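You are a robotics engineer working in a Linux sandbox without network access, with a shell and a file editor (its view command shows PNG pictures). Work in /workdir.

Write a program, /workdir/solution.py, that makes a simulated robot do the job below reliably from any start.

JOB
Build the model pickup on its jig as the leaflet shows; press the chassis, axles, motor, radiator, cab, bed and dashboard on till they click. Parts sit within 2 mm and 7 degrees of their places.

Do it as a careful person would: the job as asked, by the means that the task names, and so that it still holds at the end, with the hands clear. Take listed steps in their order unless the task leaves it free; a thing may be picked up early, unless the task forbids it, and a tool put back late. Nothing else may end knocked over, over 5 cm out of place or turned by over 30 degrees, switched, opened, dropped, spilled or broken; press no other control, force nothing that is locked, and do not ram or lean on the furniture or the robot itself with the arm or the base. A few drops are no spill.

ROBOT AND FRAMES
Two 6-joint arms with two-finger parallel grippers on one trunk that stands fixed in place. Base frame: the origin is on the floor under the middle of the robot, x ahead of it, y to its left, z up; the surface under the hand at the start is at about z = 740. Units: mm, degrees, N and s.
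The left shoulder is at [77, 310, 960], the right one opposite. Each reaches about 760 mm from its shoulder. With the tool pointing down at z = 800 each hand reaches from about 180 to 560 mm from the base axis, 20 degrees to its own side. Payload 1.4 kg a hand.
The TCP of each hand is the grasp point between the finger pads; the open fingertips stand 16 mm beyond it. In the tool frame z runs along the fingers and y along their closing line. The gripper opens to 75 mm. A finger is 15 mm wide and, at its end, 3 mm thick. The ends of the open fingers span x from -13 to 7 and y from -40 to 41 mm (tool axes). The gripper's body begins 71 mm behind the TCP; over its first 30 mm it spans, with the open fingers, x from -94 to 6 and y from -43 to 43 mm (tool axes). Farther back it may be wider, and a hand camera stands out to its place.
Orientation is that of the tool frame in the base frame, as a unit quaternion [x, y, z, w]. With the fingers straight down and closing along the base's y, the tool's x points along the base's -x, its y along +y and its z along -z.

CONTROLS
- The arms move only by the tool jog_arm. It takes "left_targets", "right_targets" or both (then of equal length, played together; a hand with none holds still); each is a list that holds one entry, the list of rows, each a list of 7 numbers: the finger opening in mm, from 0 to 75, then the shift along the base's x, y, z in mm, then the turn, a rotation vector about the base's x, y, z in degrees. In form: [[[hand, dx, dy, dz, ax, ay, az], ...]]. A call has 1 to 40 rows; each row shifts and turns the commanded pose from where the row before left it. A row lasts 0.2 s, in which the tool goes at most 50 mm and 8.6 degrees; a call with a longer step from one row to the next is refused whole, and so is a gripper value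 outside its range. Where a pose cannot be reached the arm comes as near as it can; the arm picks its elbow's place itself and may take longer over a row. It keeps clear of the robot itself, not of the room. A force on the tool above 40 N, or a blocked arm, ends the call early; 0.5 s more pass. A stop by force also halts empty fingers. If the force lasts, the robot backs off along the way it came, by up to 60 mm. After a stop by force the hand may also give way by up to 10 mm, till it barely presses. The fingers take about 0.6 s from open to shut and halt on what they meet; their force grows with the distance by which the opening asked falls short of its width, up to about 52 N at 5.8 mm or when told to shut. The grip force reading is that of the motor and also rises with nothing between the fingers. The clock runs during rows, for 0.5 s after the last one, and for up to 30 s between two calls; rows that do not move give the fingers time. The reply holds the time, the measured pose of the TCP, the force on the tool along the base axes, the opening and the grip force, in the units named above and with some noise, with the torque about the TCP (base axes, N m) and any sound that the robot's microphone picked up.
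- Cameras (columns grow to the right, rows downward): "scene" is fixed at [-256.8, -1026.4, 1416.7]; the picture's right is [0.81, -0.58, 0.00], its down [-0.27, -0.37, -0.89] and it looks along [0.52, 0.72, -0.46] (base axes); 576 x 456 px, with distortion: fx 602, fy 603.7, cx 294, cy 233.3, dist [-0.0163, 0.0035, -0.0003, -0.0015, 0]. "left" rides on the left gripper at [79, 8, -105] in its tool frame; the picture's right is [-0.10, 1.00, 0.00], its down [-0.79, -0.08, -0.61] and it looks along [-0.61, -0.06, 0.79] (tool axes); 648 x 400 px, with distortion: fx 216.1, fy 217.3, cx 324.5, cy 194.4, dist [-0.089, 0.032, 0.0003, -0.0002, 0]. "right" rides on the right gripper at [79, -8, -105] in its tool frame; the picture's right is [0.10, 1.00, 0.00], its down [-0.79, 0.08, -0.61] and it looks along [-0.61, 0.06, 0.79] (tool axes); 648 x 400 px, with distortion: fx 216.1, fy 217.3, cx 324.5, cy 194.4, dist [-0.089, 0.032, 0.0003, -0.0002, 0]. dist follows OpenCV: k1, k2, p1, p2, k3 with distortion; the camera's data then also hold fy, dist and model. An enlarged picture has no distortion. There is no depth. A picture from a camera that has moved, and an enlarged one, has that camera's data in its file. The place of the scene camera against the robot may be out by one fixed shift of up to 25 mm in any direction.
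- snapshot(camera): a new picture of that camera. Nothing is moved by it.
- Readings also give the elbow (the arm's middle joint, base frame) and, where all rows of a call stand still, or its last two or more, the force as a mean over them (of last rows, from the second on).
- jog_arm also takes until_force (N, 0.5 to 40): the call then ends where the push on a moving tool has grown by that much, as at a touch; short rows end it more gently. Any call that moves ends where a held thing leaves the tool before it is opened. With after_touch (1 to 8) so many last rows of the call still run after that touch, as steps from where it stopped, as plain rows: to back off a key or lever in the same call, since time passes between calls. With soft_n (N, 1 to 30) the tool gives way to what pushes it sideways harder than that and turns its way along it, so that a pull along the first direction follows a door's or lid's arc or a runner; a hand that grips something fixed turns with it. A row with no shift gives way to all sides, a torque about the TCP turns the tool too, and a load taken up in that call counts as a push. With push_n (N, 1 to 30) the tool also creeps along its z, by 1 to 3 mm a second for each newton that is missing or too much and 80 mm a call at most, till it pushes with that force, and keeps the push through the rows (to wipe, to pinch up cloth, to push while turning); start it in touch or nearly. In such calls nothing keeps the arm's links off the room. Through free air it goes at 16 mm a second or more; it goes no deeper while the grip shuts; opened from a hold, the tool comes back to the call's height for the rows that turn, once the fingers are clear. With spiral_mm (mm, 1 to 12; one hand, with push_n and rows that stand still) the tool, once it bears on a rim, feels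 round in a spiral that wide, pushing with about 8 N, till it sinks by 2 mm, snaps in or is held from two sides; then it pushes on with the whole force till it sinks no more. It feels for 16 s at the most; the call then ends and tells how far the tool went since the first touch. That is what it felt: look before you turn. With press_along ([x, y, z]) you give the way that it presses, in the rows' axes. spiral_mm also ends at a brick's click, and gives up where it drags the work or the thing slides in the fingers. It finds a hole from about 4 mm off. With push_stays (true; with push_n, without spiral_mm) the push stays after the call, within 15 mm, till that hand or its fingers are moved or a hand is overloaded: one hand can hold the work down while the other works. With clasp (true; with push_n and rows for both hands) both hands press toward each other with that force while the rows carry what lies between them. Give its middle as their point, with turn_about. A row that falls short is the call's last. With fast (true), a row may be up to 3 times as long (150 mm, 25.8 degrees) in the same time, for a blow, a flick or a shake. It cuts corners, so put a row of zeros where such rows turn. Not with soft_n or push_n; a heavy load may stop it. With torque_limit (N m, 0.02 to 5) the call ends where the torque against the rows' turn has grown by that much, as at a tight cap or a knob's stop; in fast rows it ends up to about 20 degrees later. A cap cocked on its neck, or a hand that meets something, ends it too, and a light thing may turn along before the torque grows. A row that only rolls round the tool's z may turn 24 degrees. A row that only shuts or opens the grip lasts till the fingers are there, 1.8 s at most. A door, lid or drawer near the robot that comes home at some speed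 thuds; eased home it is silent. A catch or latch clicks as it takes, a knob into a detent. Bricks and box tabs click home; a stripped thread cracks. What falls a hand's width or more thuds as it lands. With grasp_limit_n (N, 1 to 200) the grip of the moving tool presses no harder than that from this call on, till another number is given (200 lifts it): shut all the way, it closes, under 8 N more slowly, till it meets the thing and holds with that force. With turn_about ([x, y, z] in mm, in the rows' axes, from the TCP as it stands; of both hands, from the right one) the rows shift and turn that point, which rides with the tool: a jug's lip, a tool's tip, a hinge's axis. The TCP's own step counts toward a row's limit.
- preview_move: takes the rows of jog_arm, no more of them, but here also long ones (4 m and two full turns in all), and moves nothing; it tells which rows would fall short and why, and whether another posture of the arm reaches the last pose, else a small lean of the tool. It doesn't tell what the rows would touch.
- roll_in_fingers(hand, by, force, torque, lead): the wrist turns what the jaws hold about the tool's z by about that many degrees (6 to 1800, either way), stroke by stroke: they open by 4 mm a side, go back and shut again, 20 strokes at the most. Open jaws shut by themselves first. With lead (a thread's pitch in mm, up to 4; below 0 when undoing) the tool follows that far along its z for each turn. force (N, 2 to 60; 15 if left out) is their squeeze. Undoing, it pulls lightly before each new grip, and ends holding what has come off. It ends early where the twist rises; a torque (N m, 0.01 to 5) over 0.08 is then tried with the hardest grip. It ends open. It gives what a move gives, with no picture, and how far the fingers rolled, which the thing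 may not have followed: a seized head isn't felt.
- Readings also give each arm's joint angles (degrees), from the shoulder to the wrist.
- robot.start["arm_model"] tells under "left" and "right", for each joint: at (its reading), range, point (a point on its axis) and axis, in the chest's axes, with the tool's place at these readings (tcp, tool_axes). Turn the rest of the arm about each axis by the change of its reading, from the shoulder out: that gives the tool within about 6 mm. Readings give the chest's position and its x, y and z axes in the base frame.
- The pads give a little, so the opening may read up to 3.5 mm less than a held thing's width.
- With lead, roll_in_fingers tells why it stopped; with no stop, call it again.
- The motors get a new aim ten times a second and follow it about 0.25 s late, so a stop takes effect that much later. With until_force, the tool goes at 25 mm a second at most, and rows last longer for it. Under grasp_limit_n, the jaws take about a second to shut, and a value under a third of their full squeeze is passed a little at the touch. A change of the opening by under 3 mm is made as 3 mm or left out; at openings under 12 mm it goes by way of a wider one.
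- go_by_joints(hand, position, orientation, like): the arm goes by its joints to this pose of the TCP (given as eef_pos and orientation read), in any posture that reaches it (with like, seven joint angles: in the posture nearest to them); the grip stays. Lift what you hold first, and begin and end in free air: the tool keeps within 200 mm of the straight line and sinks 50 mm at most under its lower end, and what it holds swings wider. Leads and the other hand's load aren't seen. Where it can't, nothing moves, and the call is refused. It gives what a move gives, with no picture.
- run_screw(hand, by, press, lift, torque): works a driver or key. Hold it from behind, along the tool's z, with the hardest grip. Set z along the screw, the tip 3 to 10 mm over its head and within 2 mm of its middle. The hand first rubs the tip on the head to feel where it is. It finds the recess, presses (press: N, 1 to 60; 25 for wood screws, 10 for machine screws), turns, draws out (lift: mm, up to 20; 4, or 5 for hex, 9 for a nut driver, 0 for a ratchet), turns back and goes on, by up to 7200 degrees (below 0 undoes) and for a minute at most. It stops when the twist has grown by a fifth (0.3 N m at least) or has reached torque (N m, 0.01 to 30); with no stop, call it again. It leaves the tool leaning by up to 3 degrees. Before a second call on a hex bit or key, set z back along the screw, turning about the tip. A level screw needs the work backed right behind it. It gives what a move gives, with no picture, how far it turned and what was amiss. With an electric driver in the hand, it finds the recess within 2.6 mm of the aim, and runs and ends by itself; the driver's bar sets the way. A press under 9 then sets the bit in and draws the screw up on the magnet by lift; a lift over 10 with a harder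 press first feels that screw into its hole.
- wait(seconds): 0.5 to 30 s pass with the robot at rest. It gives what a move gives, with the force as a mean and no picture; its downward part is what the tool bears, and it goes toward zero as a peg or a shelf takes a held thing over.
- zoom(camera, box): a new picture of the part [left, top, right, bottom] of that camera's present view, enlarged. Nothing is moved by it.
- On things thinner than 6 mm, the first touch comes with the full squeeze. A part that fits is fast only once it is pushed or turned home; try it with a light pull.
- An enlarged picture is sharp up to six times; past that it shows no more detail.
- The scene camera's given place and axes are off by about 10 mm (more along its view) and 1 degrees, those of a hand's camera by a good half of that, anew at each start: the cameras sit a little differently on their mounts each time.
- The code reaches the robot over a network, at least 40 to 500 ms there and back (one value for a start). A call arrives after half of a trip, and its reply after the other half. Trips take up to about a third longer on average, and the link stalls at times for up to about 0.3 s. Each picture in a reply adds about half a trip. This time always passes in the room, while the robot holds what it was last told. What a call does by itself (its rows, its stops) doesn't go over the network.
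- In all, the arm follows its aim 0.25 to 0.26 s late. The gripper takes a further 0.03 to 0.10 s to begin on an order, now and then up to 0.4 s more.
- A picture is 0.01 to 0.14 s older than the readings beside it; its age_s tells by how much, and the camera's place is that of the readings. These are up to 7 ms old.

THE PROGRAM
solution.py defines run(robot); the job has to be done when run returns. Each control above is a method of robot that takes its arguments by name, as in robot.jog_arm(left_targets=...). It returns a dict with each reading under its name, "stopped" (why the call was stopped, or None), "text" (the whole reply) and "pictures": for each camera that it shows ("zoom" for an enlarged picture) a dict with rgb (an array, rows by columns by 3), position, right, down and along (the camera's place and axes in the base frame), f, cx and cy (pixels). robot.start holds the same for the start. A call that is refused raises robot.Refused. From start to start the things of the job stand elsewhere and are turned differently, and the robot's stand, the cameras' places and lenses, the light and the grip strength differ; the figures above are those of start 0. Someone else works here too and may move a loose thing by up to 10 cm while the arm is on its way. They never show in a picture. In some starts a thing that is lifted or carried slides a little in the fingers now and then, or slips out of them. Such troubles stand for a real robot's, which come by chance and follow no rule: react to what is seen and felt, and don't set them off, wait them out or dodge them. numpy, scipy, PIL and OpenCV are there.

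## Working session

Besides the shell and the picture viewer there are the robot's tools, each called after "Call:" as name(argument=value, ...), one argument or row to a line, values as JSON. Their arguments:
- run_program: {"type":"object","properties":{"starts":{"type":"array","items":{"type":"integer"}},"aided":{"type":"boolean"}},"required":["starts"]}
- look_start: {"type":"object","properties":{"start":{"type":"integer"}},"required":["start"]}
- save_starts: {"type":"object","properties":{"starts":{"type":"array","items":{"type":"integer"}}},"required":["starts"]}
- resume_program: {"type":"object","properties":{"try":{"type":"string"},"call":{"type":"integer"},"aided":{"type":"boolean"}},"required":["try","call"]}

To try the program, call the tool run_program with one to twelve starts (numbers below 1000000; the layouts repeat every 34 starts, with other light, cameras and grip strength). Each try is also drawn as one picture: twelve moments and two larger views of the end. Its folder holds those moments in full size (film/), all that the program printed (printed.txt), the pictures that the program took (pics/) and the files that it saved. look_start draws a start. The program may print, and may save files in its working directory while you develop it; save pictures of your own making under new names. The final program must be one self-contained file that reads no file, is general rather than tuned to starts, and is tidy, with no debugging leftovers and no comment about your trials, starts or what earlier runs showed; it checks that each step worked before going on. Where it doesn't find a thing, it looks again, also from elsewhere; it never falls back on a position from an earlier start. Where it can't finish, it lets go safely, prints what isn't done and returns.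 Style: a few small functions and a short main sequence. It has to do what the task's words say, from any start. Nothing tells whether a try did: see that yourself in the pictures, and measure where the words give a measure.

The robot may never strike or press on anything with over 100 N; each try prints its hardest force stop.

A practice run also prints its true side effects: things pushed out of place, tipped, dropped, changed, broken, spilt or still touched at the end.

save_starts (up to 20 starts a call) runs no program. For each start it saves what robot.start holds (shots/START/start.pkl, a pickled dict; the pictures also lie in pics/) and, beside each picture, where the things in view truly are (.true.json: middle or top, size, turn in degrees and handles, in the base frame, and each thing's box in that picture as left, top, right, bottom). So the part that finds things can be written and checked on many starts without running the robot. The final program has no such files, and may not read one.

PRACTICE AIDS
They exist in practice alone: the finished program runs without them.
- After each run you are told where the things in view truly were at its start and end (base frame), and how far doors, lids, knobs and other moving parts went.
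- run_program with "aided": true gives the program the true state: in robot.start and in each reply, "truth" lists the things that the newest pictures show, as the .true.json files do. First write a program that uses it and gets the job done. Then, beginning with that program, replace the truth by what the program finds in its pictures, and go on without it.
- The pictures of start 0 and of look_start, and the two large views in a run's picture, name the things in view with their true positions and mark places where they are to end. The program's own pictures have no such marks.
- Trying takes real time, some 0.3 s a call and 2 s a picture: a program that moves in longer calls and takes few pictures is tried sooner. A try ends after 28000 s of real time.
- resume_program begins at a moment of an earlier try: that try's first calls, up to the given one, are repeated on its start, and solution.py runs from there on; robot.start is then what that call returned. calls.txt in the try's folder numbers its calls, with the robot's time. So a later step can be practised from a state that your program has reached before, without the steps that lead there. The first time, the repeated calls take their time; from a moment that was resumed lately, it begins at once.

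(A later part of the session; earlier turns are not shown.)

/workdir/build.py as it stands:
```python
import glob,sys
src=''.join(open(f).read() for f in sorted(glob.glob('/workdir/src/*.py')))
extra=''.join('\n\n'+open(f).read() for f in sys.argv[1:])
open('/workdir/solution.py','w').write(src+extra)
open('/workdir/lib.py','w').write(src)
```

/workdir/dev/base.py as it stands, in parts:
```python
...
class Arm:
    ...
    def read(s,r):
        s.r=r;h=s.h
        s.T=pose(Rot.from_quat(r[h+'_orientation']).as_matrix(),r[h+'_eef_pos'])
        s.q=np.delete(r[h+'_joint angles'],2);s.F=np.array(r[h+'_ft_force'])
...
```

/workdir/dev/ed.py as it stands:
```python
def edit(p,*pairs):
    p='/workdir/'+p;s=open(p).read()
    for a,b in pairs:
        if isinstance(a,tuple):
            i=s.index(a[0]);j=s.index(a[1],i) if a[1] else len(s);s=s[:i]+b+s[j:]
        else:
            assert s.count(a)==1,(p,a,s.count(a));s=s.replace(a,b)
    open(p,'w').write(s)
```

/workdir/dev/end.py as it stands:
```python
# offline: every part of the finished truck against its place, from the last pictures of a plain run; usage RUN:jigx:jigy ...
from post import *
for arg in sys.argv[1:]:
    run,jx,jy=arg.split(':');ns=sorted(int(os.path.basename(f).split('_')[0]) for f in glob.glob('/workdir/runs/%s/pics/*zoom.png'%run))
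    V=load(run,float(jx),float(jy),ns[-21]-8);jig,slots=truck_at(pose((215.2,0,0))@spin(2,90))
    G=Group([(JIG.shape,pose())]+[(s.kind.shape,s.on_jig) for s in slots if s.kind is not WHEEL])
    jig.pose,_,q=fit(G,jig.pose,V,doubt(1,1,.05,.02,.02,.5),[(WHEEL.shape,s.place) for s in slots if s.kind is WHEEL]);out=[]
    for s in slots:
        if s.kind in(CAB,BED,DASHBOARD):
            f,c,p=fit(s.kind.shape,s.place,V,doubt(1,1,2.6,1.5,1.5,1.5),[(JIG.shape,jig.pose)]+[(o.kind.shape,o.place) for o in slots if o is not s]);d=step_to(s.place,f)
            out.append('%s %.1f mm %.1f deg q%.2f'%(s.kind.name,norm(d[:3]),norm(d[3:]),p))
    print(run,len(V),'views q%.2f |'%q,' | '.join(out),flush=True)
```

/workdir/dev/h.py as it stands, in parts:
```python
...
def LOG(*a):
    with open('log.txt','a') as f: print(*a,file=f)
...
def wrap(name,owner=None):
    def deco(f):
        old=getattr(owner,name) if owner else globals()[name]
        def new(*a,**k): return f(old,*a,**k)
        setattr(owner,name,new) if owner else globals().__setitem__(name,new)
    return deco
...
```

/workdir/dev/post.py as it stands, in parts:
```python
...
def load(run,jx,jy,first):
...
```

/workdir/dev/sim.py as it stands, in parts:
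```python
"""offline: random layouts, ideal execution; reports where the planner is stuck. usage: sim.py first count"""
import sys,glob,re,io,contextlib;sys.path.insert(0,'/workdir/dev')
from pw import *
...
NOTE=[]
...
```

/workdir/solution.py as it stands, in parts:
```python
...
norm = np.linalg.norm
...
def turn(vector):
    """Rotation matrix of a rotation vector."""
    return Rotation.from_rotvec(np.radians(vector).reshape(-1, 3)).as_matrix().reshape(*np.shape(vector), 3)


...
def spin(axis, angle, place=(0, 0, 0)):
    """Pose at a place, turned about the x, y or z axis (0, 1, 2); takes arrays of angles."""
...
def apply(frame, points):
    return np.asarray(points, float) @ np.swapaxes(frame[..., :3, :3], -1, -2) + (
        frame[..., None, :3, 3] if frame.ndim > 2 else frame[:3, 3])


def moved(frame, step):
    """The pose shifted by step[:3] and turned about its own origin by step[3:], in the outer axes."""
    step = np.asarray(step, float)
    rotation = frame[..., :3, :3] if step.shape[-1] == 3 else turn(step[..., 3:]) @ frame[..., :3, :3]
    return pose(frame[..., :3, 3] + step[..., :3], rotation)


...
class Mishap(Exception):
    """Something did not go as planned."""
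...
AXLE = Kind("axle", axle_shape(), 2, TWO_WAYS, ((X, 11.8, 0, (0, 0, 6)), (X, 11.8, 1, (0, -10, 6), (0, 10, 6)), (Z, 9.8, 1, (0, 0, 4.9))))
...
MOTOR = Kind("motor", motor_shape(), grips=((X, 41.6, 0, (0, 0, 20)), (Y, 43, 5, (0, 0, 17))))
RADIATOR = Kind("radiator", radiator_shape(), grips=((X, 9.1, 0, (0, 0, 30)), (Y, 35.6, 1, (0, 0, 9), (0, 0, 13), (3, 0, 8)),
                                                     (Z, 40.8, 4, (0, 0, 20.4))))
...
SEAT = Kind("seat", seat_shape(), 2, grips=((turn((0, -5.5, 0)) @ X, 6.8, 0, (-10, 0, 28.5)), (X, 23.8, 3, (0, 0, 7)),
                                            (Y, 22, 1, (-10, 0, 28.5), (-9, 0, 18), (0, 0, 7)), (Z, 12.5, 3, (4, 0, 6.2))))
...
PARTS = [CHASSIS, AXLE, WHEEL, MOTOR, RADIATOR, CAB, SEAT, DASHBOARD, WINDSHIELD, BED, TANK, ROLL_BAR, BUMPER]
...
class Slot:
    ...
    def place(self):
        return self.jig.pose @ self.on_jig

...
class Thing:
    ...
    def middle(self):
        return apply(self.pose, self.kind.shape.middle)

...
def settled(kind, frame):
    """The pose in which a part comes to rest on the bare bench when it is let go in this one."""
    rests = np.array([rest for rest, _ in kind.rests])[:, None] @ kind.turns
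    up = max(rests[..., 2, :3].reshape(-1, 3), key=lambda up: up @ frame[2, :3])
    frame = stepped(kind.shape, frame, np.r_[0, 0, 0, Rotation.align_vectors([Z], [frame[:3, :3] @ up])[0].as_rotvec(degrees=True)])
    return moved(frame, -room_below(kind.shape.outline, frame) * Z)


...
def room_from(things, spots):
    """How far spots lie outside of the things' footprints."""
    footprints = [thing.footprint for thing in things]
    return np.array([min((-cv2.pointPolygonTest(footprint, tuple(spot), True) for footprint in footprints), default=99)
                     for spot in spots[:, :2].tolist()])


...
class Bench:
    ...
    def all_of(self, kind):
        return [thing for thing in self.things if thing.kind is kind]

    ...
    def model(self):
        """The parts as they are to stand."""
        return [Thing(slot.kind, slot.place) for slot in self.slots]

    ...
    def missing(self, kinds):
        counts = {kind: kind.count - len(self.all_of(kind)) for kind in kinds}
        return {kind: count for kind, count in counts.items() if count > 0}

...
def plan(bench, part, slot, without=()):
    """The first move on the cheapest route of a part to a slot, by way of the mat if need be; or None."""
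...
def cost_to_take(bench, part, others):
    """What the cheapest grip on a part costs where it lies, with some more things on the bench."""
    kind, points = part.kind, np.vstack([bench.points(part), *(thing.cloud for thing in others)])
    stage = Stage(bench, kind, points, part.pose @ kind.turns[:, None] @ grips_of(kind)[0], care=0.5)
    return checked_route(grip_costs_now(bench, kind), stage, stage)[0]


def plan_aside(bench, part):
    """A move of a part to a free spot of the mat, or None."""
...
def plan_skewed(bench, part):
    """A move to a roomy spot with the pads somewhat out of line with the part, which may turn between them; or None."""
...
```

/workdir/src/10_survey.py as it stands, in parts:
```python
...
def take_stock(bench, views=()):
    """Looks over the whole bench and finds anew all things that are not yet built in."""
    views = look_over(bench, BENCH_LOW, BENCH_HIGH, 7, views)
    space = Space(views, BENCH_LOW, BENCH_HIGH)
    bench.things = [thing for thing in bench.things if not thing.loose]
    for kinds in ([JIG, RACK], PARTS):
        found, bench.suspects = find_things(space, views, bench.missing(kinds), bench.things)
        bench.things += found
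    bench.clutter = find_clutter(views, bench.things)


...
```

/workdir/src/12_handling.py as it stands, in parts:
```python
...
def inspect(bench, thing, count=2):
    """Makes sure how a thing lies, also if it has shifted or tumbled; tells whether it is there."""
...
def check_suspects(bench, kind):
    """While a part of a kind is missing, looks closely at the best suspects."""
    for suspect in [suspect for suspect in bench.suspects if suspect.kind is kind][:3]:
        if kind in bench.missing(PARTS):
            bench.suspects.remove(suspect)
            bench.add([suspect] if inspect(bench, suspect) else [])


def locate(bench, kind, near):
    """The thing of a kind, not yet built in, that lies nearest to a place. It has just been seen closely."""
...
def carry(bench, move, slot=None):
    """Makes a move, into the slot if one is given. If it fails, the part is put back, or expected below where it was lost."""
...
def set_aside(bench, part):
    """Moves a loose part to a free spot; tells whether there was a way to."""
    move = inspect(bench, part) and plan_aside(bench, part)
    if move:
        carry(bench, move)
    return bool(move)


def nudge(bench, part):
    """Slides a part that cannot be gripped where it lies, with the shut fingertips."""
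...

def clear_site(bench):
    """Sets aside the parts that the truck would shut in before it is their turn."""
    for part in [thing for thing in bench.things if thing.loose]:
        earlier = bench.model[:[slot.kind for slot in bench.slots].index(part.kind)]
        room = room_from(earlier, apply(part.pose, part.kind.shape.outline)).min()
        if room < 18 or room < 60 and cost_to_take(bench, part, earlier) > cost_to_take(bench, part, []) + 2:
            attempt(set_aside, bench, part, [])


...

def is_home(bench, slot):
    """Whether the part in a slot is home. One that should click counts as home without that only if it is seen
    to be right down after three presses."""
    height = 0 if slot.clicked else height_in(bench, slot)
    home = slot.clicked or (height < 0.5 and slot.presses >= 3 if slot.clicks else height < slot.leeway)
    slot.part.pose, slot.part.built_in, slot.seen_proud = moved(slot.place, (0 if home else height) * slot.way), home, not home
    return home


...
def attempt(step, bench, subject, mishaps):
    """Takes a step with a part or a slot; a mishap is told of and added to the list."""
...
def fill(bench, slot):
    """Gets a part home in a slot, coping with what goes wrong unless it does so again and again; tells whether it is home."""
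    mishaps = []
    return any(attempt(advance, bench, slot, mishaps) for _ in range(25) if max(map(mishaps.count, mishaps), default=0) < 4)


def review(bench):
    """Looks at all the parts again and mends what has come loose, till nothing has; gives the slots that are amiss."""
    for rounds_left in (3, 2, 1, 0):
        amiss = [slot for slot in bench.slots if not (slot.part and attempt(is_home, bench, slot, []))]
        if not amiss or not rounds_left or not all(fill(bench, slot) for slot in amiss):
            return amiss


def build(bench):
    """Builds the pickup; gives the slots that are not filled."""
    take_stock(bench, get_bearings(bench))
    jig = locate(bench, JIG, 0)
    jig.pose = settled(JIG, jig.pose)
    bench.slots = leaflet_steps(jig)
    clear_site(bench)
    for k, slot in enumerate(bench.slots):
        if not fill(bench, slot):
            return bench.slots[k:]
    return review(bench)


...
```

```bash
cd /workdir; export OMP_NUM_THREADS=1 OPENBLAS_NUM_THREADS=1; cat > /tmp/e.py <<'EOF'
import sys;sys.path.insert(0,'/workdir/dev')
from ed import edit
edit('src/10_survey.py',
("""finds anew all things that are not yet built in.""","""finds anew all things that are not yet on the jig."""),
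("""    bench.things = [thing for thing in bench.things if not thing.loose]
""","""    bench.things = [thing for thing in bench.things if not thing.loose or any(slot.part is thing for slot in bench.slots)]
"""))
s=open('/workdir/src/12_handling.py').read()
old_site=s[s.index('def clear_site'):s.index('def is_home')]
edit('src/12_handling.py',
("""    move = inspect(bench, part) and plan_aside(bench, part)
""","""    if locate(bench, part.kind, part.middle) is not part:
        raise Mishap("it is no longer where it was")
    move = plan_aside(bench, part)
"""),
(old_site,'''def dislodge(bench, part):
    """Gets a part that allows no proper grip where it lies into the open."""
    move = sum(move.skewed for move in bench.failed_moves[-2:]) < 2 and plan_skewed(bench, part)
    carry(bench, move) if move else nudge(bench, part)


def gets_shut_in(bench, part):
    """Whether the truck would shut a loose part in before it is its turn."""
    earlier = bench.model[:[slot.kind for slot in bench.slots].index(part.kind)]
    room = room_from(earlier, apply(part.pose, part.kind.shape.outline)).min()
    return room < 18 or room < 60 and cost_to_take(bench, part, earlier) > cost_to_take(bench, part, []) + 2


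def clear_site(bench):
    """Sets aside the parts that the truck would shut in. After a mishap it goes over them again."""
    for _ in range(4):
        mishaps = []
        for kind in bench.missing(PARTS):
            with suppress(Mishap):
                check_suspects(bench, kind)
        for part in [thing for thing in bench.things if thing.loose]:
            if gets_shut_in(bench, part):
                attempt(set_aside, bench, part, mishaps)
        if not mishaps:
            return


def make_room(bench, part, slot):
    """Sets aside a loose part that stands in the way of another, or of its slot; or else gets one of the two into the open."""
    def distance(other):
        return min(room_from([other], thing.samples).min() for thing in (part, Thing(part.kind, slot.place)))

    near = sorted((other for other in bench.things if other.loose and other is not part and distance(other) < 130), key=distance)
    needed = next((near[:k + 1] for k in range(len(near)) if plan(bench, part, slot, near[:k + 1])), [])
    if any(set_aside(bench, other) for other in reversed(needed)):
        return
    if not plan_aside(bench, part):
        dislodge(bench, part)
    elif needed:
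        dislodge(bench, needed[-1])
    else:
        raise Mishap("the fingers find no way to put it in")


'''),
("""        if not fill(bench, slot):
            return bench.slots[k:]
""","""        if not (fill(bench, slot) or fill_afresh(bench, slot)):
            return bench.slots[k:]
"""),
('''def review(bench):''','''def fill_afresh(bench, slot):
    """The same after a new look over the bench, on which something may have been moved unseen."""
    with suppress(Mishap):
        take_stock(bench)
    return fill(bench, slot)


def review(bench):'''))
EOF
python /tmp/e.py; python build.py; python -m py_compile solution.py
cat > dev/moved.py <<'EOF'
"""offline: start 122's layout with the seat at several places, truck at the second wheel; ideal execution"""
from sim import *
f=sorted(glob.glob('/workdir/runs/062_start54/s[0-9]*.pkl'))[0]
for x,y,yaw in [(635,-36,29),(621,52,49),(612,20,100),(640,70,0),(615,-60,160),(625,-130,70)][int(sys.argv[1])::2]:
    b,slots,_,_=pk.load(f,vars(lib));b.slots=slots;b.suspects=[];b.failed_moves=[]
    for s in slots[:4]:
        p=locate(b,s.kind,s.place[:3,3]);s.part=p;p.pose=s.place;p.built_in=True
    seat=locate(b,SEAT,np.array([300,50,0]));seat.pose=settled(SEAT,spin(2,yaw+180,(x-553+215.2,y+40,0)));NOTE.clear();t=time.time()
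    with contextlib.redirect_stdout(io.StringIO()) as o:
        for s in slots[4:12]:
            ok=fill(b,s)
            if not ok: NOTE.append('STUCK '+s.kind.name);break
    print((x,y,yaw),'%.0fs'%(time.time()-t),' '.join(NOTE),'|',set(o.getvalue().split('\n')),flush=True)
EOF
cd dev; (timeout 560 python moved.py 0 & timeout 560 python moved.py 1; wait) 2>&1 | tail -12
```

```text
(635, -36, 29) 61s whee> radi> radi> seat> | {''}
(621, 52, 49) 92s seat> whee> radi> radi> seat> | {''}
(640, 70, 0) 58s whee> radi> radi> seat> | {''}
(625, -130, 70) 109s seat> whee> radi> radi> seat> | {''}
(612, 20, 100) 317s whee> radi> radi> STUCK seat | {'seat: the fingers find no way to take it', ''}
```

```bash
cd /workdir; pkill -f moved.py; python dev/unused.py 2>&1 | tail -3; md5sum solution.py; wc -l solution.py; tar czf backup/$(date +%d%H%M).tgz src dev/*.py
```

```text
2789 lines; longest [146, 148, 148, 150, 150] >140: 15
[(31, 'tumbled_guesses'), (27, 'look'), (27, 'edge_profiles'), (25, 'check'), (25, 'camera_from_grid'), (23, 'grasp'), (21, 'inspect'), (21, 'go_and_look'), (21, 'get_bearings'), (21, 'find_things'), (20, 'search_edges'), (20, 'plan_nudge')]
aa954bf3152aac8177ccef63712ebf60  solution.py
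2789 solution.py
```

Call:
run_program(
  starts=[122,112,113,120,121,123],
)

```text
start 122: the program ran to its end; ended at 3422 s after 1993 calls; force stops 0; side effects: none; picture: runs/067_start122/film.png
truly, at the start (base frame, mm): chrome truck bumper middle [354.0, 292.0, 754.0], turned 118.0 degrees; whitewall wheel middle [484.0, 261.0, 773.0], turned -90.0 degrees; whitewall wheel middle [530.0, 261.0, 773.0], turned -90.0 degrees; chrome truck bumper middle [396.0, 230.0, 754.0], turned -90.0 degrees; whitewall wheel middle [576.0, 261.0, 773.0], turned -90.0 degrees; whitewall wheel middle [622.0, 261.0, 773.0], turned -90.0 degrees; tan bucket seat middle [485.0, -198.0, 763.0], turned -75.0 degrees; tan bucket seat middle [621.0, 52.0, 763.0], turned 49.0 degrees; chrome windshield middle [348.0, -125.0, 761.0], turned -90.0 degrees; chrome roll bar middle [674.0, -366.0, 769.0], turned 72.0 degrees; white fuel tank middle [512.0, -411.0, 758.0], turned -7.0 degrees; black chassis middle [423.0, -40.0, 754.0], turned -90.0 degrees; gray axle middle [593.0, 135.0, 751.0], turned -90.0 degrees; gray axle middle [502.0, 200.0, 751.0], turned -91.0 degrees; yellow truck motor middle [502.0, 150.0, 765.0], turned -159.0 degrees; chrome radiator shell middle [326.0, 219.0, 750.0], turned 157.0 degrees
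truly, at the end (base frame, mm): chrome truck bumper middle [553.0, -159.0, 796.0], turned 90.0 degrees; whitewall wheel middle [511.0, -128.0, 793.0], turned -90.0 degrees; whitewall wheel middle [510.0, 58.0, 793.0], turned -90.0 degrees; chrome truck bumper middle [553.0, 79.0, 796.0], turned -91.0 degrees; whitewall wheel middle [595.0, 58.0, 793.0], turned -90.0 degrees; whitewall wheel middle [595.0, -128.0, 793.0], turned -90.0 degrees; tan bucket seat middle [539.0, -69.0, 815.0], turned -90.0 degrees; tan bucket seat middle [567.0, -69.0, 815.0], turned -90.0 degrees; chrome windshield middle [553.0, -29.0, 842.0], turned 90.0 degrees; chrome roll bar middle [553.0, -101.0, 828.0], turned 90.0 degrees; white fuel tank middle [553.0, -130.0, 818.0], turned 90.0 degrees; black chassis middle [553.0, -40.0, 786.0], turned -90.0 degrees; gray axle middle [553.0, 58.0, 793.0], turned -90.0 degrees; yellow truck motor middle [553.0, 7.0, 807.0], turned -90.0 degrees; chrome radiator shell middle [553.0, 41.0, 809.0], turned -90.0 degrees; red truck cab middle [553.0, -53.0, 805.0], turned -90.0 degrees
The pickup is built.

start 112: the program ran to its end; ended at 2127 s after 1680 calls; force stops 0; side effects: none; picture: runs/067_start112/film.png
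truly, at the start (base frame, mm): chrome truck bumper middle [374.0, 292.0, 752.0], turned 21.0 degrees; whitewall wheel middle [384.0, 211.0, 773.0], turned -90.0 degrees; whitewall wheel middle [430.0, 211.0, 773.0], turned -90.0 degrees; chrome truck bumper middle [272.0, 168.0, 754.0], turned -145.0 degrees; whitewall wheel middle [476.0, 211.0, 773.0], turned -90.0 degrees; whitewall wheel middle [522.0, 211.0, 773.0], turned -90.0 degrees; tan bucket seat middle [377.0, -57.0, 763.0], turned -83.0 degrees; tan bucket seat middle [374.0, -205.0, 763.0], turned -155.0 degrees; chrome windshield middle [277.0, -349.0, 761.0], turned 172.0 degrees; chrome roll bar middle [243.0, -379.0, 769.0], turned 169.0 degrees; white fuel tank middle [353.0, -418.0, 760.0], turned 40.0 degrees; black chassis middle [282.0, -40.0, 754.0], turned -90.0 degrees; gray axle middle [363.0, 140.0, 751.0], turned -74.0 degrees; gray axle middle [502.0, 94.0, 751.0], turned -141.0 degrees; yellow truck motor middle [394.0, 54.0, 765.0], turned 60.0 degrees; chrome radiator shell middle [542.0, -131.0, 753.0], turned -15.0 degrees
truly, at the end (base frame, mm): chrome truck bumper middle [453.0, -209.0, 796.0], turned 90.0 degrees; whitewall wheel middle [411.0, -178.0, 793.0], turned -90.0 degrees; whitewall wheel middle [411.0, 8.0, 793.0], turned -90.0 degrees; chrome truck bumper middle [453.0, 29.0, 796.0], turned -90.0 degrees; whitewall wheel middle [496.0, 8.0, 793.0], turned -90.0 degrees; whitewall wheel middle [496.0, -178.0, 793.0], turned -90.0 degrees; tan bucket seat middle [440.0, -119.0, 815.0], turned -91.0 degrees; tan bucket seat middle [467.0, -119.0, 815.0], turned -90.0 degrees; chrome windshield middle [453.0, -79.0, 842.0], turned -89.0 degrees; chrome roll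 bar middle [453.0, -151.0, 828.0], turned 90.0 degrees; white fuel tank middle [454.0, -180.0, 818.0], turned 90.0 degrees; black chassis middle [453.0, -90.0, 786.0], turned -90.0 degrees; gray axle middle [453.0, -178.0, 793.0], turned -90.0 degrees; gray axle middle [453.0, 8.0, 793.0], turned -90.0 degrees; yellow truck motor middle [453.0, -43.0, 807.0], turned -90.0 degrees; chrome radiator shell middle [453.0, -9.0, 809.0], turned -91.0 degrees
The pickup is built.

start 113: the program ran to its end; ended at 3329 s after 2013 calls; force stops 0; side effects: none; picture: runs/067_start113/film.png
truly, at the start (base frame, mm): chrome truck bumper middle [282.0, 311.0, 754.0], turned 118.0 degrees; whitewall wheel middle [384.0, 311.0, 773.0], turned -90.0 degrees; whitewall wheel middle [430.0, 311.0, 773.0], turned -90.0 degrees; chrome truck bumper middle [302.0, 177.0, 754.0], turned -106.0 degrees; whitewall wheel middle [476.0, 311.0, 773.0], turned -90.0 degrees; whitewall wheel middle [522.0, 311.0, 773.0], turned -90.0 degrees; tan bucket seat middle [249.0, -246.0, 763.0], turned -165.0 degrees; tan bucket seat middle [521.0, 39.0, 763.0], turned -59.0 degrees; chrome windshield middle [398.0, -224.0, 761.0], turned -111.0 degrees; chrome roll bar middle [254.0, -293.0, 769.0], turned 125.0 degrees; white fuel tank middle [319.0, -311.0, 760.0], turned 2.0 degrees; black chassis middle [323.0, 10.0, 754.0], turned -90.0 degrees; gray axle middle [372.0, -28.0, 751.0], turned -176.0 degrees; gray axle middle [472.0, 175.0, 751.0], turned 14.0 degrees; yellow truck motor middle [383.0, 205.0, 765.0], turned -90.0 degrees; chrome radiator shell middle [264.0, 28.0, 753.0], turned -141.0 degrees
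truly, at the end (base frame, mm): chrome truck bumper middle [453.0, -109.0, 796.0], turned 90.0 degrees; whitewall wheel middle [411.0, -79.0, 793.0], turned -90.0 degrees; whitewall wheel middle [411.0, 107.0, 793.0], turned -90.0 degrees; chrome truck bumper middle [453.0, 128.0, 796.0], turned -90.0 degrees; whitewall wheel middle [496.0, 108.0, 793.0], turned -90.0 degrees; whitewall wheel middle [496.0, -78.0, 793.0], turned -90.0 degrees; tan bucket seat middle [467.0, -19.0, 815.0], turned -90.0 degrees; tan bucket seat middle [439.0, -19.0, 815.0], turned -90.0 degrees; chrome windshield middle [453.0, 20.0, 842.0], turned -90.0 degrees; chrome roll bar middle [453.0, -52.0, 828.0], turned -90.0 degrees; white fuel tank middle [453.0, -80.0, 818.0], turned 90.0 degrees; black chassis middle [453.0, 10.0, 786.0], turned -90.0 degrees; gray axle middle [453.0, 108.0, 793.0], turned -90.0 degrees; gray axle middle [453.0, -78.0, 793.0], turned -90.0 degrees; yellow truck motor middle [453.0, 57.0, 807.0], turned -90.0 degrees; chrome radiator shell middle [453.0, 91.0, 809.0], turned -90.0 degrees
axle: it is no longer where it was
radiator: it has not stayed as it was set down
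The pickup is built.

start 120: the program ran to its end; ended at 2179 s after 1652 calls; force stops 0; side effects: none; picture: runs/067_start120/film.png
truly, at the start (base frame, mm): chrome truck bumper middle [421.0, 224.0, 753.0], turned 105.0 degrees; whitewall wheel middle [434.0, 161.0, 773.0], turned -90.0 degrees; whitewall wheel middle [480.0, 161.0, 773.0], turned -90.0 degrees; chrome truck bumper middle [337.0, 88.0, 754.0], turned -157.0 degrees; whitewall wheel middle [526.0, 161.0, 773.0], turned -90.0 degrees; whitewall wheel middle [572.0, 161.0, 773.0], turned -90.0 degrees; tan bucket seat middle [296.0, -337.0, 763.0], turned 126.0 degrees; tan bucket seat middle [304.0, -293.0, 763.0], turned 76.0 degrees; chrome windshield middle [440.0, -319.0, 761.0], turned 52.0 degrees; chrome roll bar middle [345.0, -467.0, 769.0], turned -43.0 degrees; white fuel tank middle [405.0, -494.0, 760.0], turned -119.0 degrees; black chassis middle [373.0, -140.0, 754.0], turned -90.0 degrees; gray axle middle [438.0, 37.0, 751.0], turned 47.0 degrees; gray axle middle [522.0, 66.0, 751.0], turned -14.0 degrees; yellow truck motor middle [292.0, -97.0, 765.0], turned 41.0 degrees; chrome radiator shell middle [356.0, 17.0, 753.0], turned -108.0 degrees
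truly, at the end (base frame, mm): chrome truck bumper middle [503.0, -259.0, 796.0], turned 90.0 degrees; whitewall wheel middle [461.0, -228.0, 793.0], turned -90.0 degrees; whitewall wheel middle [461.0, -42.0, 793.0], turned -90.0 degrees; chrome truck bumper middle [503.0, -21.0, 796.0], turned -90.0 degrees; whitewall wheel middle [547.0, -42.0, 793.0], turned -90.0 degrees; whitewall wheel middle [545.0, -228.0, 793.0], turned -90.0 degrees; tan bucket seat middle [517.0, -169.0, 815.0], turned -90.0 degrees; tan bucket seat middle [490.0, -169.0, 815.0], turned -90.0 degrees; chrome windshield middle [503.0, -129.0, 842.0], turned 90.0 degrees; chrome roll bar middle [504.0, -201.0, 828.0], turned -91.0 degrees; white fuel tank middle [503.0, -230.0, 818.0], turned 90.0 degrees; black chassis middle [503.0, -140.0, 786.0], turned -90.0 degrees; gray axle middle [504.0, -42.0, 793.0], turned 90.0 degrees; gray axle middle [503.0, -228.0, 793.0], turned -90.0 degrees; yellow truck motor middle [503.0, -93.0, 807.0], turned -90.0 degrees; chrome radiator shell middle [503.0, -59.0, 809.0], turned -90.0 degrees
The pickup is built.

start 121: the program ran to its end; ended at 2350 s after 1890 calls; force stops 0; side effects: none; picture: runs/067_start121/film.png
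truly, at the start (base frame, mm): chrome truck bumper middle [347.0, 341.0, 752.0], turned -24.0 degrees; whitewall wheel middle [384.0, 261.0, 773.0], turned -90.0 degrees; whitewall wheel middle [430.0, 261.0, 773.0], turned -90.0 degrees; chrome truck bumper middle [248.0, 213.0, 754.0], turned -16.0 degrees; whitewall wheel middle [476.0, 261.0, 773.0], turned -90.0 degrees; whitewall wheel middle [522.0, 261.0, 773.0], turned -90.0 degrees; tan bucket seat middle [432.0, -299.0, 763.0], turned -64.0 degrees; tan bucket seat middle [335.0, -207.0, 763.0], turned -133.0 degrees; chrome windshield middle [355.0, -307.0, 761.0], turned -70.0 degrees; chrome roll bar middle [247.0, -323.0, 769.0], turned 87.0 degrees; white fuel tank middle [320.0, -416.0, 757.0], turned -140.0 degrees; black chassis middle [323.0, -40.0, 754.0], turned -90.0 degrees; gray axle middle [441.0, 99.0, 751.0], turned 98.0 degrees; gray axle middle [550.0, 158.0, 751.0], turned -2.0 degrees; yellow truck motor middle [394.0, 189.0, 765.0], turned -96.0 degrees; chrome radiator shell middle [250.0, 44.0, 753.0], turned -172.0 degrees
truly, at the end (base frame, mm): chrome truck bumper middle [453.0, -158.0, 796.0], turned 90.0 degrees; whitewall wheel middle [411.0, -128.0, 793.0], turned -90.0 degrees; whitewall wheel middle [411.0, 58.0, 793.0], turned -91.0 degrees; chrome truck bumper middle [453.0, 79.0, 796.0], turned -90.0 degrees; whitewall wheel middle [495.0, 58.0, 793.0], turned -90.0 degrees; whitewall wheel middle [496.0, -128.0, 793.0], turned -90.0 degrees; tan bucket seat middle [466.0, -69.0, 815.0], turned -90.0 degrees; tan bucket seat middle [439.0, -69.0, 815.0], turned -90.0 degrees; chrome windshield middle [453.0, -29.0, 842.0], turned 89.0 degrees; chrome roll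 bar middle [453.0, -101.0, 828.0], turned -90.0 degrees; white fuel tank middle [453.0, -130.0, 818.0], turned -90.0 degrees; black chassis middle [453.0, -40.0, 786.0], turned -90.0 degrees; gray axle middle [453.0, 58.0, 793.0], turned 90.0 degrees; yellow truck motor middle [453.0, 7.0, 807.0], turned -90.0 degrees; chrome radiator shell middle [453.0, 41.0, 809.0], turned -89.0 degrees; red truck cab middle [453.0, -53.0, 805.0], turned -90.0 degrees
axle: it is no longer where it was
The pickup is built.

start 123: the program ran to its end; ended at 2374 s after 1866 calls; force stops 0; side effects: none; picture: runs/067_start123/film.png
truly, at the start (base frame, mm): chrome truck bumper middle [316.0, 256.0, 754.0], turned -36.0 degrees; whitewall wheel middle [384.0, 211.0, 773.0], turned -90.0 degrees; whitewall wheel middle [430.0, 211.0, 773.0], turned -90.0 degrees; chrome truck bumper middle [238.0, 141.0, 754.0], turned 6.0 degrees; whitewall wheel middle [476.0, 211.0, 773.0], turned -90.0 degrees; whitewall wheel middle [522.0, 211.0, 773.0], turned -90.0 degrees; tan bucket seat middle [387.0, -206.0, 763.0], turned 33.0 degrees; tan bucket seat middle [294.0, -329.0, 763.0], turned -18.0 degrees; chrome windshield middle [371.0, -105.0, 761.0], turned -176.0 degrees; chrome roll bar middle [327.0, -381.0, 769.0], turned -7.0 degrees; white fuel tank middle [360.0, -474.0, 750.0], turned -105.0 degrees; black chassis middle [323.0, -90.0, 754.0], turned -90.0 degrees; gray axle middle [450.0, 48.0, 751.0], turned -107.0 degrees; gray axle middle [493.0, 137.0, 751.0], turned -90.0 degrees; yellow truck motor middle [320.0, 169.0, 765.0], turned 26.0 degrees; chrome radiator shell middle [288.0, 68.0, 753.0], turned -104.0 degrees
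truly, at the end (base frame, mm): chrome truck bumper middle [453.0, -209.0, 796.0], turned 90.0 degrees; whitewall wheel middle [411.0, -178.0, 793.0], turned -90.0 degrees; whitewall wheel middle [411.0, 8.0, 793.0], turned -90.0 degrees; chrome truck bumper middle [453.0, 28.0, 796.0], turned -90.0 degrees; whitewall wheel middle [495.0, 8.0, 793.0], turned -90.0 degrees; whitewall wheel middle [496.0, -178.0, 793.0], turned -90.0 degrees; tan bucket seat middle [440.0, -119.0, 815.0], turned -91.0 degrees; tan bucket seat middle [466.0, -119.0, 815.0], turned -90.0 degrees; chrome windshield middle [453.0, -79.0, 842.0], turned 90.0 degrees; chrome roll bar middle [453.0, -151.0, 828.0], turned 89.0 degrees; white fuel tank middle [453.0, -180.0, 818.0], turned 90.0 degrees; black chassis middle [453.0, -90.0, 786.0], turned -90.0 degrees; gray axle middle [453.0, 8.0, 793.0], turned -90.0 degrees; gray axle middle [453.0, -178.0, 793.0], turned 90.0 degrees; yellow truck motor middle [453.0, -43.0, 807.0], turned -89.0 degrees; chrome radiator shell middle [453.0, -9.0, 809.0], turned -90.0 degrees
The pickup is built.
```

```bash
cd /workdir; export OMP_NUM_THREADS=1 OPENBLAS_NUM_THREADS=1; cp solution.py backup/solution_aa954bf3.py; cd dev; n=$(ls ../runs/067_start120/pics | grep zoom.png | sort -n | tail -34 | head -1 | cut -d_ -f1); (python post.py 067_start120 503 -140 $((n-8)) | grep -E "^(truck|wheel)" & python end.py 067_start122:553:-40 067_start112:453:-90 067_start113:453:10; wait;  python end.py 067_start120:503:-140 067_start121:453:-40 & python end.py 067_start123:453:-90; wait) 2>&1 | tail -14
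cd ..; cat > dev/stale.py <<'EOF'
@wrap('clear_site')
def _(old,b):
    site=b.slots[0].place[:3,3];near=[t for t in b.things if t.kind in(SEAT,AXLE,RADIATOR,MOTOR)]
    t=min(near,key=lambda t:abs(norm(t.middle[:2]-site[:2])-110));spots=site*(1,1,0)+[(x,y,0) for x in(-68,68) for y in(-90,-40,0,40,90)]
    spots=spots[(room_from(b.things,spots)>15)&(norm(spots[:,:2]-t.middle[:2],axis=1)>60)];to=min(spots,key=lambda s:norm(s[:2]-t.middle[:2]))
    LOG('STALE',t.kind.name,t.middle,'->',to);t.pose=moved(t.pose,(to-t.middle)*(1,1,0));old(b)
    LOG('AFTER',[(o.kind.name,o.middle[:2].round().tolist()) for o in b.all_of(t.kind)],'missing',[k.name for k in b.missing(PARTS)])
    n=len(b.things);fill_=globals()['fill'];globals()['fill']=lambda *a:True;fill_afresh(b,b.slots[0]);globals()['fill']=fill_;LOG('AFRESH',n,len(b.things))
EOF
echo '{"bad":6,"last":-1}' > dev/arg.json; python build.py dev/h.py dev/stale.py; python -m py_compile solution.py
```

```text
067_start122 22 views q0.66 | cab 0.4 mm 0.6 deg q0.74 | dashboard 1.8 mm 1.5 deg q0.67 | bed 0.2 mm 0.3 deg q0.75
truck [215.33   0.2    0.12] [-0.01 -0.01 89.96] 0.6381380085300947
wheel 0 [173.39  98.23  47.52] all views proud 0.01 [-0.01  0.3  -0.6  -0.28  0.14  0.15] q0.71
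wheel 1 [257.39  98.17  47.53] all views proud 1.14 [ 1.14  0.36 -0.37 -0.11 -0.44 -0.08] q0.78
wheel 2 [173.26 -87.77  47.51] all views proud -0.04 [ 0.04 -0.24 -0.37  0.16 -0.11  0.3 ] q0.78
wheel 3 [257.26 -87.83  47.52] all views proud 0.45 [ 0.45  0.12 -0.65  0.49  0.26  0.12] q0.77
067_start112 22 views q0.66 | cab 0.4 mm 0.3 deg q0.78 | dashboard 0.4 mm 0.7 deg q0.65 | bed 0.3 mm 0.3 deg q0.77
067_start113 21 views q0.58 | cab 0.5 mm 0.5 deg q0.64 | dashboard 0.8 mm 2.0 deg q0.33 | bed 1.0 mm 0.2 deg q0.70
067_start120 21 views q0.64 | cab 0.2 mm 0.3 deg q0.72 | dashboard 0.6 mm 1.4 deg q0.53 | bed 0.2 mm 0.4 deg q0.74
067_start123 23 views q0.64 | cab 2.1 mm 2.5 deg q0.69 | dashboard 0.5 mm 1.9 deg q0.52 | bed 0.3 mm 0.2 deg q0.74
067_start121 21 views q0.64 | cab 0.2 mm 0.3 deg q0.74 | dashboard 0.4 mm 2.6 deg q0.49 | bed 0.2 mm 0.4 deg q0.70
```

Call:
run_program(
  starts=[122,108],
)

```text
start 122: the program ran to its end; ended at 652 s after 385 calls; force stops 0; side effects: none; picture: runs/068_start122/film.png
truly, at the start (base frame, mm): chrome truck bumper middle [354.0, 292.0, 754.0], turned 118.0 degrees; whitewall wheel middle [484.0, 261.0, 773.0], turned -90.0 degrees; whitewall wheel middle [530.0, 261.0, 773.0], turned -90.0 degrees; chrome truck bumper middle [396.0, 230.0, 754.0], turned -90.0 degrees; whitewall wheel middle [576.0, 261.0, 773.0], turned -90.0 degrees; whitewall wheel middle [622.0, 261.0, 773.0], turned -90.0 degrees; tan bucket seat middle [485.0, -198.0, 763.0], turned -75.0 degrees; tan bucket seat middle [621.0, 52.0, 763.0], turned 49.0 degrees; chrome windshield middle [348.0, -125.0, 761.0], turned -90.0 degrees; chrome roll bar middle [674.0, -366.0, 769.0], turned 72.0 degrees; white fuel tank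 middle [512.0, -411.0, 758.0], turned -7.0 degrees; black chassis middle [423.0, -40.0, 754.0], turned -90.0 degrees; gray axle middle [593.0, 135.0, 751.0], turned -90.0 degrees; gray axle middle [502.0, 200.0, 751.0], turned -91.0 degrees; yellow truck motor middle [502.0, 150.0, 765.0], turned -159.0 degrees; chrome radiator shell middle [326.0, 219.0, 750.0], turned 157.0 degrees
truly, at the end (base frame, mm): chrome truck bumper middle [354.0, 292.0, 754.0], turned 118.0 degrees; whitewall wheel middle [484.0, 261.0, 773.0], turned -90.0 degrees; whitewall wheel middle [530.0, 261.0, 773.0], turned -90.0 degrees; chrome truck bumper middle [396.0, 230.0, 754.0], turned -90.0 degrees; whitewall wheel middle [576.0, 261.0, 773.0], turned -90.0 degrees; whitewall wheel middle [622.0, 261.0, 773.0], turned -90.0 degrees; tan bucket seat middle [485.0, -198.0, 763.0], turned -75.0 degrees; tan bucket seat middle [592.0, 183.0, 763.0], turned 90.0 degrees; chrome windshield middle [348.0, -125.0, 761.0], turned -90.0 degrees; chrome roll bar middle [674.0, -366.0, 769.0], turned 72.0 degrees; white fuel tank middle [512.0, -411.0, 758.0], turned -7.0 degrees; black chassis middle [423.0, -40.0, 754.0], turned -90.0 degrees; gray axle middle [593.0, 135.0, 751.0], turned -90.0 degrees; gray axle middle [502.0, 200.0, 751.0], turned -91.0 degrees; yellow truck motor middle [502.0, 150.0, 765.0], turned -159.0 degrees; chrome radiator shell middle [326.0, 219.0, 750.0], turned 157.0 degrees
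seat: it is no longer where it was
The pickup is not built: dev stop.

start 108: the program ran to its end; ended at 389 s after 338 calls; force stops 0; side effects: none; picture: runs/068_start108/film.png
truly, at the start (base frame, mm): chrome truck bumper middle [252.0, 392.0, 754.0], turned -173.0 degrees; whitewall wheel middle [384.0, 361.0, 773.0], turned -90.0 degrees; whitewall wheel middle [430.0, 361.0, 773.0], turned -90.0 degrees; chrome truck bumper middle [296.0, 330.0, 754.0], turned -90.0 degrees; whitewall wheel middle [476.0, 361.0, 773.0], turned -90.0 degrees; whitewall wheel middle [522.0, 361.0, 773.0], turned -90.0 degrees; tan bucket seat middle [375.0, 173.0, 763.0], turned -101.0 degrees; tan bucket seat middle [545.0, 126.0, 763.0], turned 114.0 degrees; chrome windshield middle [383.0, 70.0, 761.0], turned -30.0 degrees; chrome roll bar middle [453.0, -244.0, 769.0], turned 17.0 degrees; white fuel tank middle [598.0, -222.0, 760.0], turned -17.0 degrees; black chassis middle [323.0, 60.0, 754.0], turned -90.0 degrees; gray axle middle [505.0, 222.0, 751.0], turned -134.0 degrees; gray axle middle [393.0, 244.0, 751.0], turned -41.0 degrees; yellow truck motor middle [264.0, 173.0, 765.0], turned -86.0 degrees; chrome radiator shell middle [228.0, 79.0, 751.0], turned -162.0 degrees
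truly, at the end (base frame, mm): chrome truck bumper middle [252.0, 392.0, 754.0], turned -173.0 degrees; whitewall wheel middle [384.0, 361.0, 773.0], turned -90.0 degrees; whitewall wheel middle [430.0, 361.0, 773.0], turned -90.0 degrees; chrome truck bumper middle [296.0, 330.0, 754.0], turned -90.0 degrees; whitewall wheel middle [476.0, 361.0, 773.0], turned -90.0 degrees; whitewall wheel middle [522.0, 361.0, 773.0], turned -90.0 degrees; tan bucket seat middle [310.0, 391.0, 763.0], turned -29.0 degrees; tan bucket seat middle [545.0, 126.0, 763.0], turned 114.0 degrees; chrome windshield middle [383.0, 70.0, 761.0], turned -30.0 degrees; chrome roll bar middle [453.0, -244.0, 769.0], turned 17.0 degrees; white fuel tank middle [598.0, -222.0, 760.0], turned -17.0 degrees; black chassis middle [323.0, 60.0, 754.0], turned -90.0 degrees; gray axle middle [505.0, 222.0, 751.0], turned -134.0 degrees; gray axle middle [393.0, 244.0, 751.0], turned -41.0 degrees; yellow truck motor middle [264.0, 173.0, 765.0], turned -86.0 degrees; chrome radiator shell middle [228.0, 79.0, 751.0], turned -162.0 degrees
The pickup is not built: dev stop.
```

```bash
cd /workdir; python build.py; echo '{"bad":6}' > dev/arg.json; md5sum solution.py; wc -l solution.py; grep -hE "STALE|AFTER|AFRESH" runs/068_start*/log.txt | cut -c1-400 | head -20
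```

```text
aa954bf3152aac8177ccef63712ebf60  solution.py
2789 solution.py
STALE seat [306.8  65.6  17.6] -> [283.2  -0.3   0. ]
AFTER [('seat', [283.0, -0.0]), ('seat', [72.0, 331.0])] missing []
AFRESH 22 22
STALE seat [283.9  91.7  17.4] -> [283.   0.   0.]
AFTER [('seat', [147.0, -158.0]), ('seat', [255.0, 224.0])] missing []
AFRESH 22 22
```

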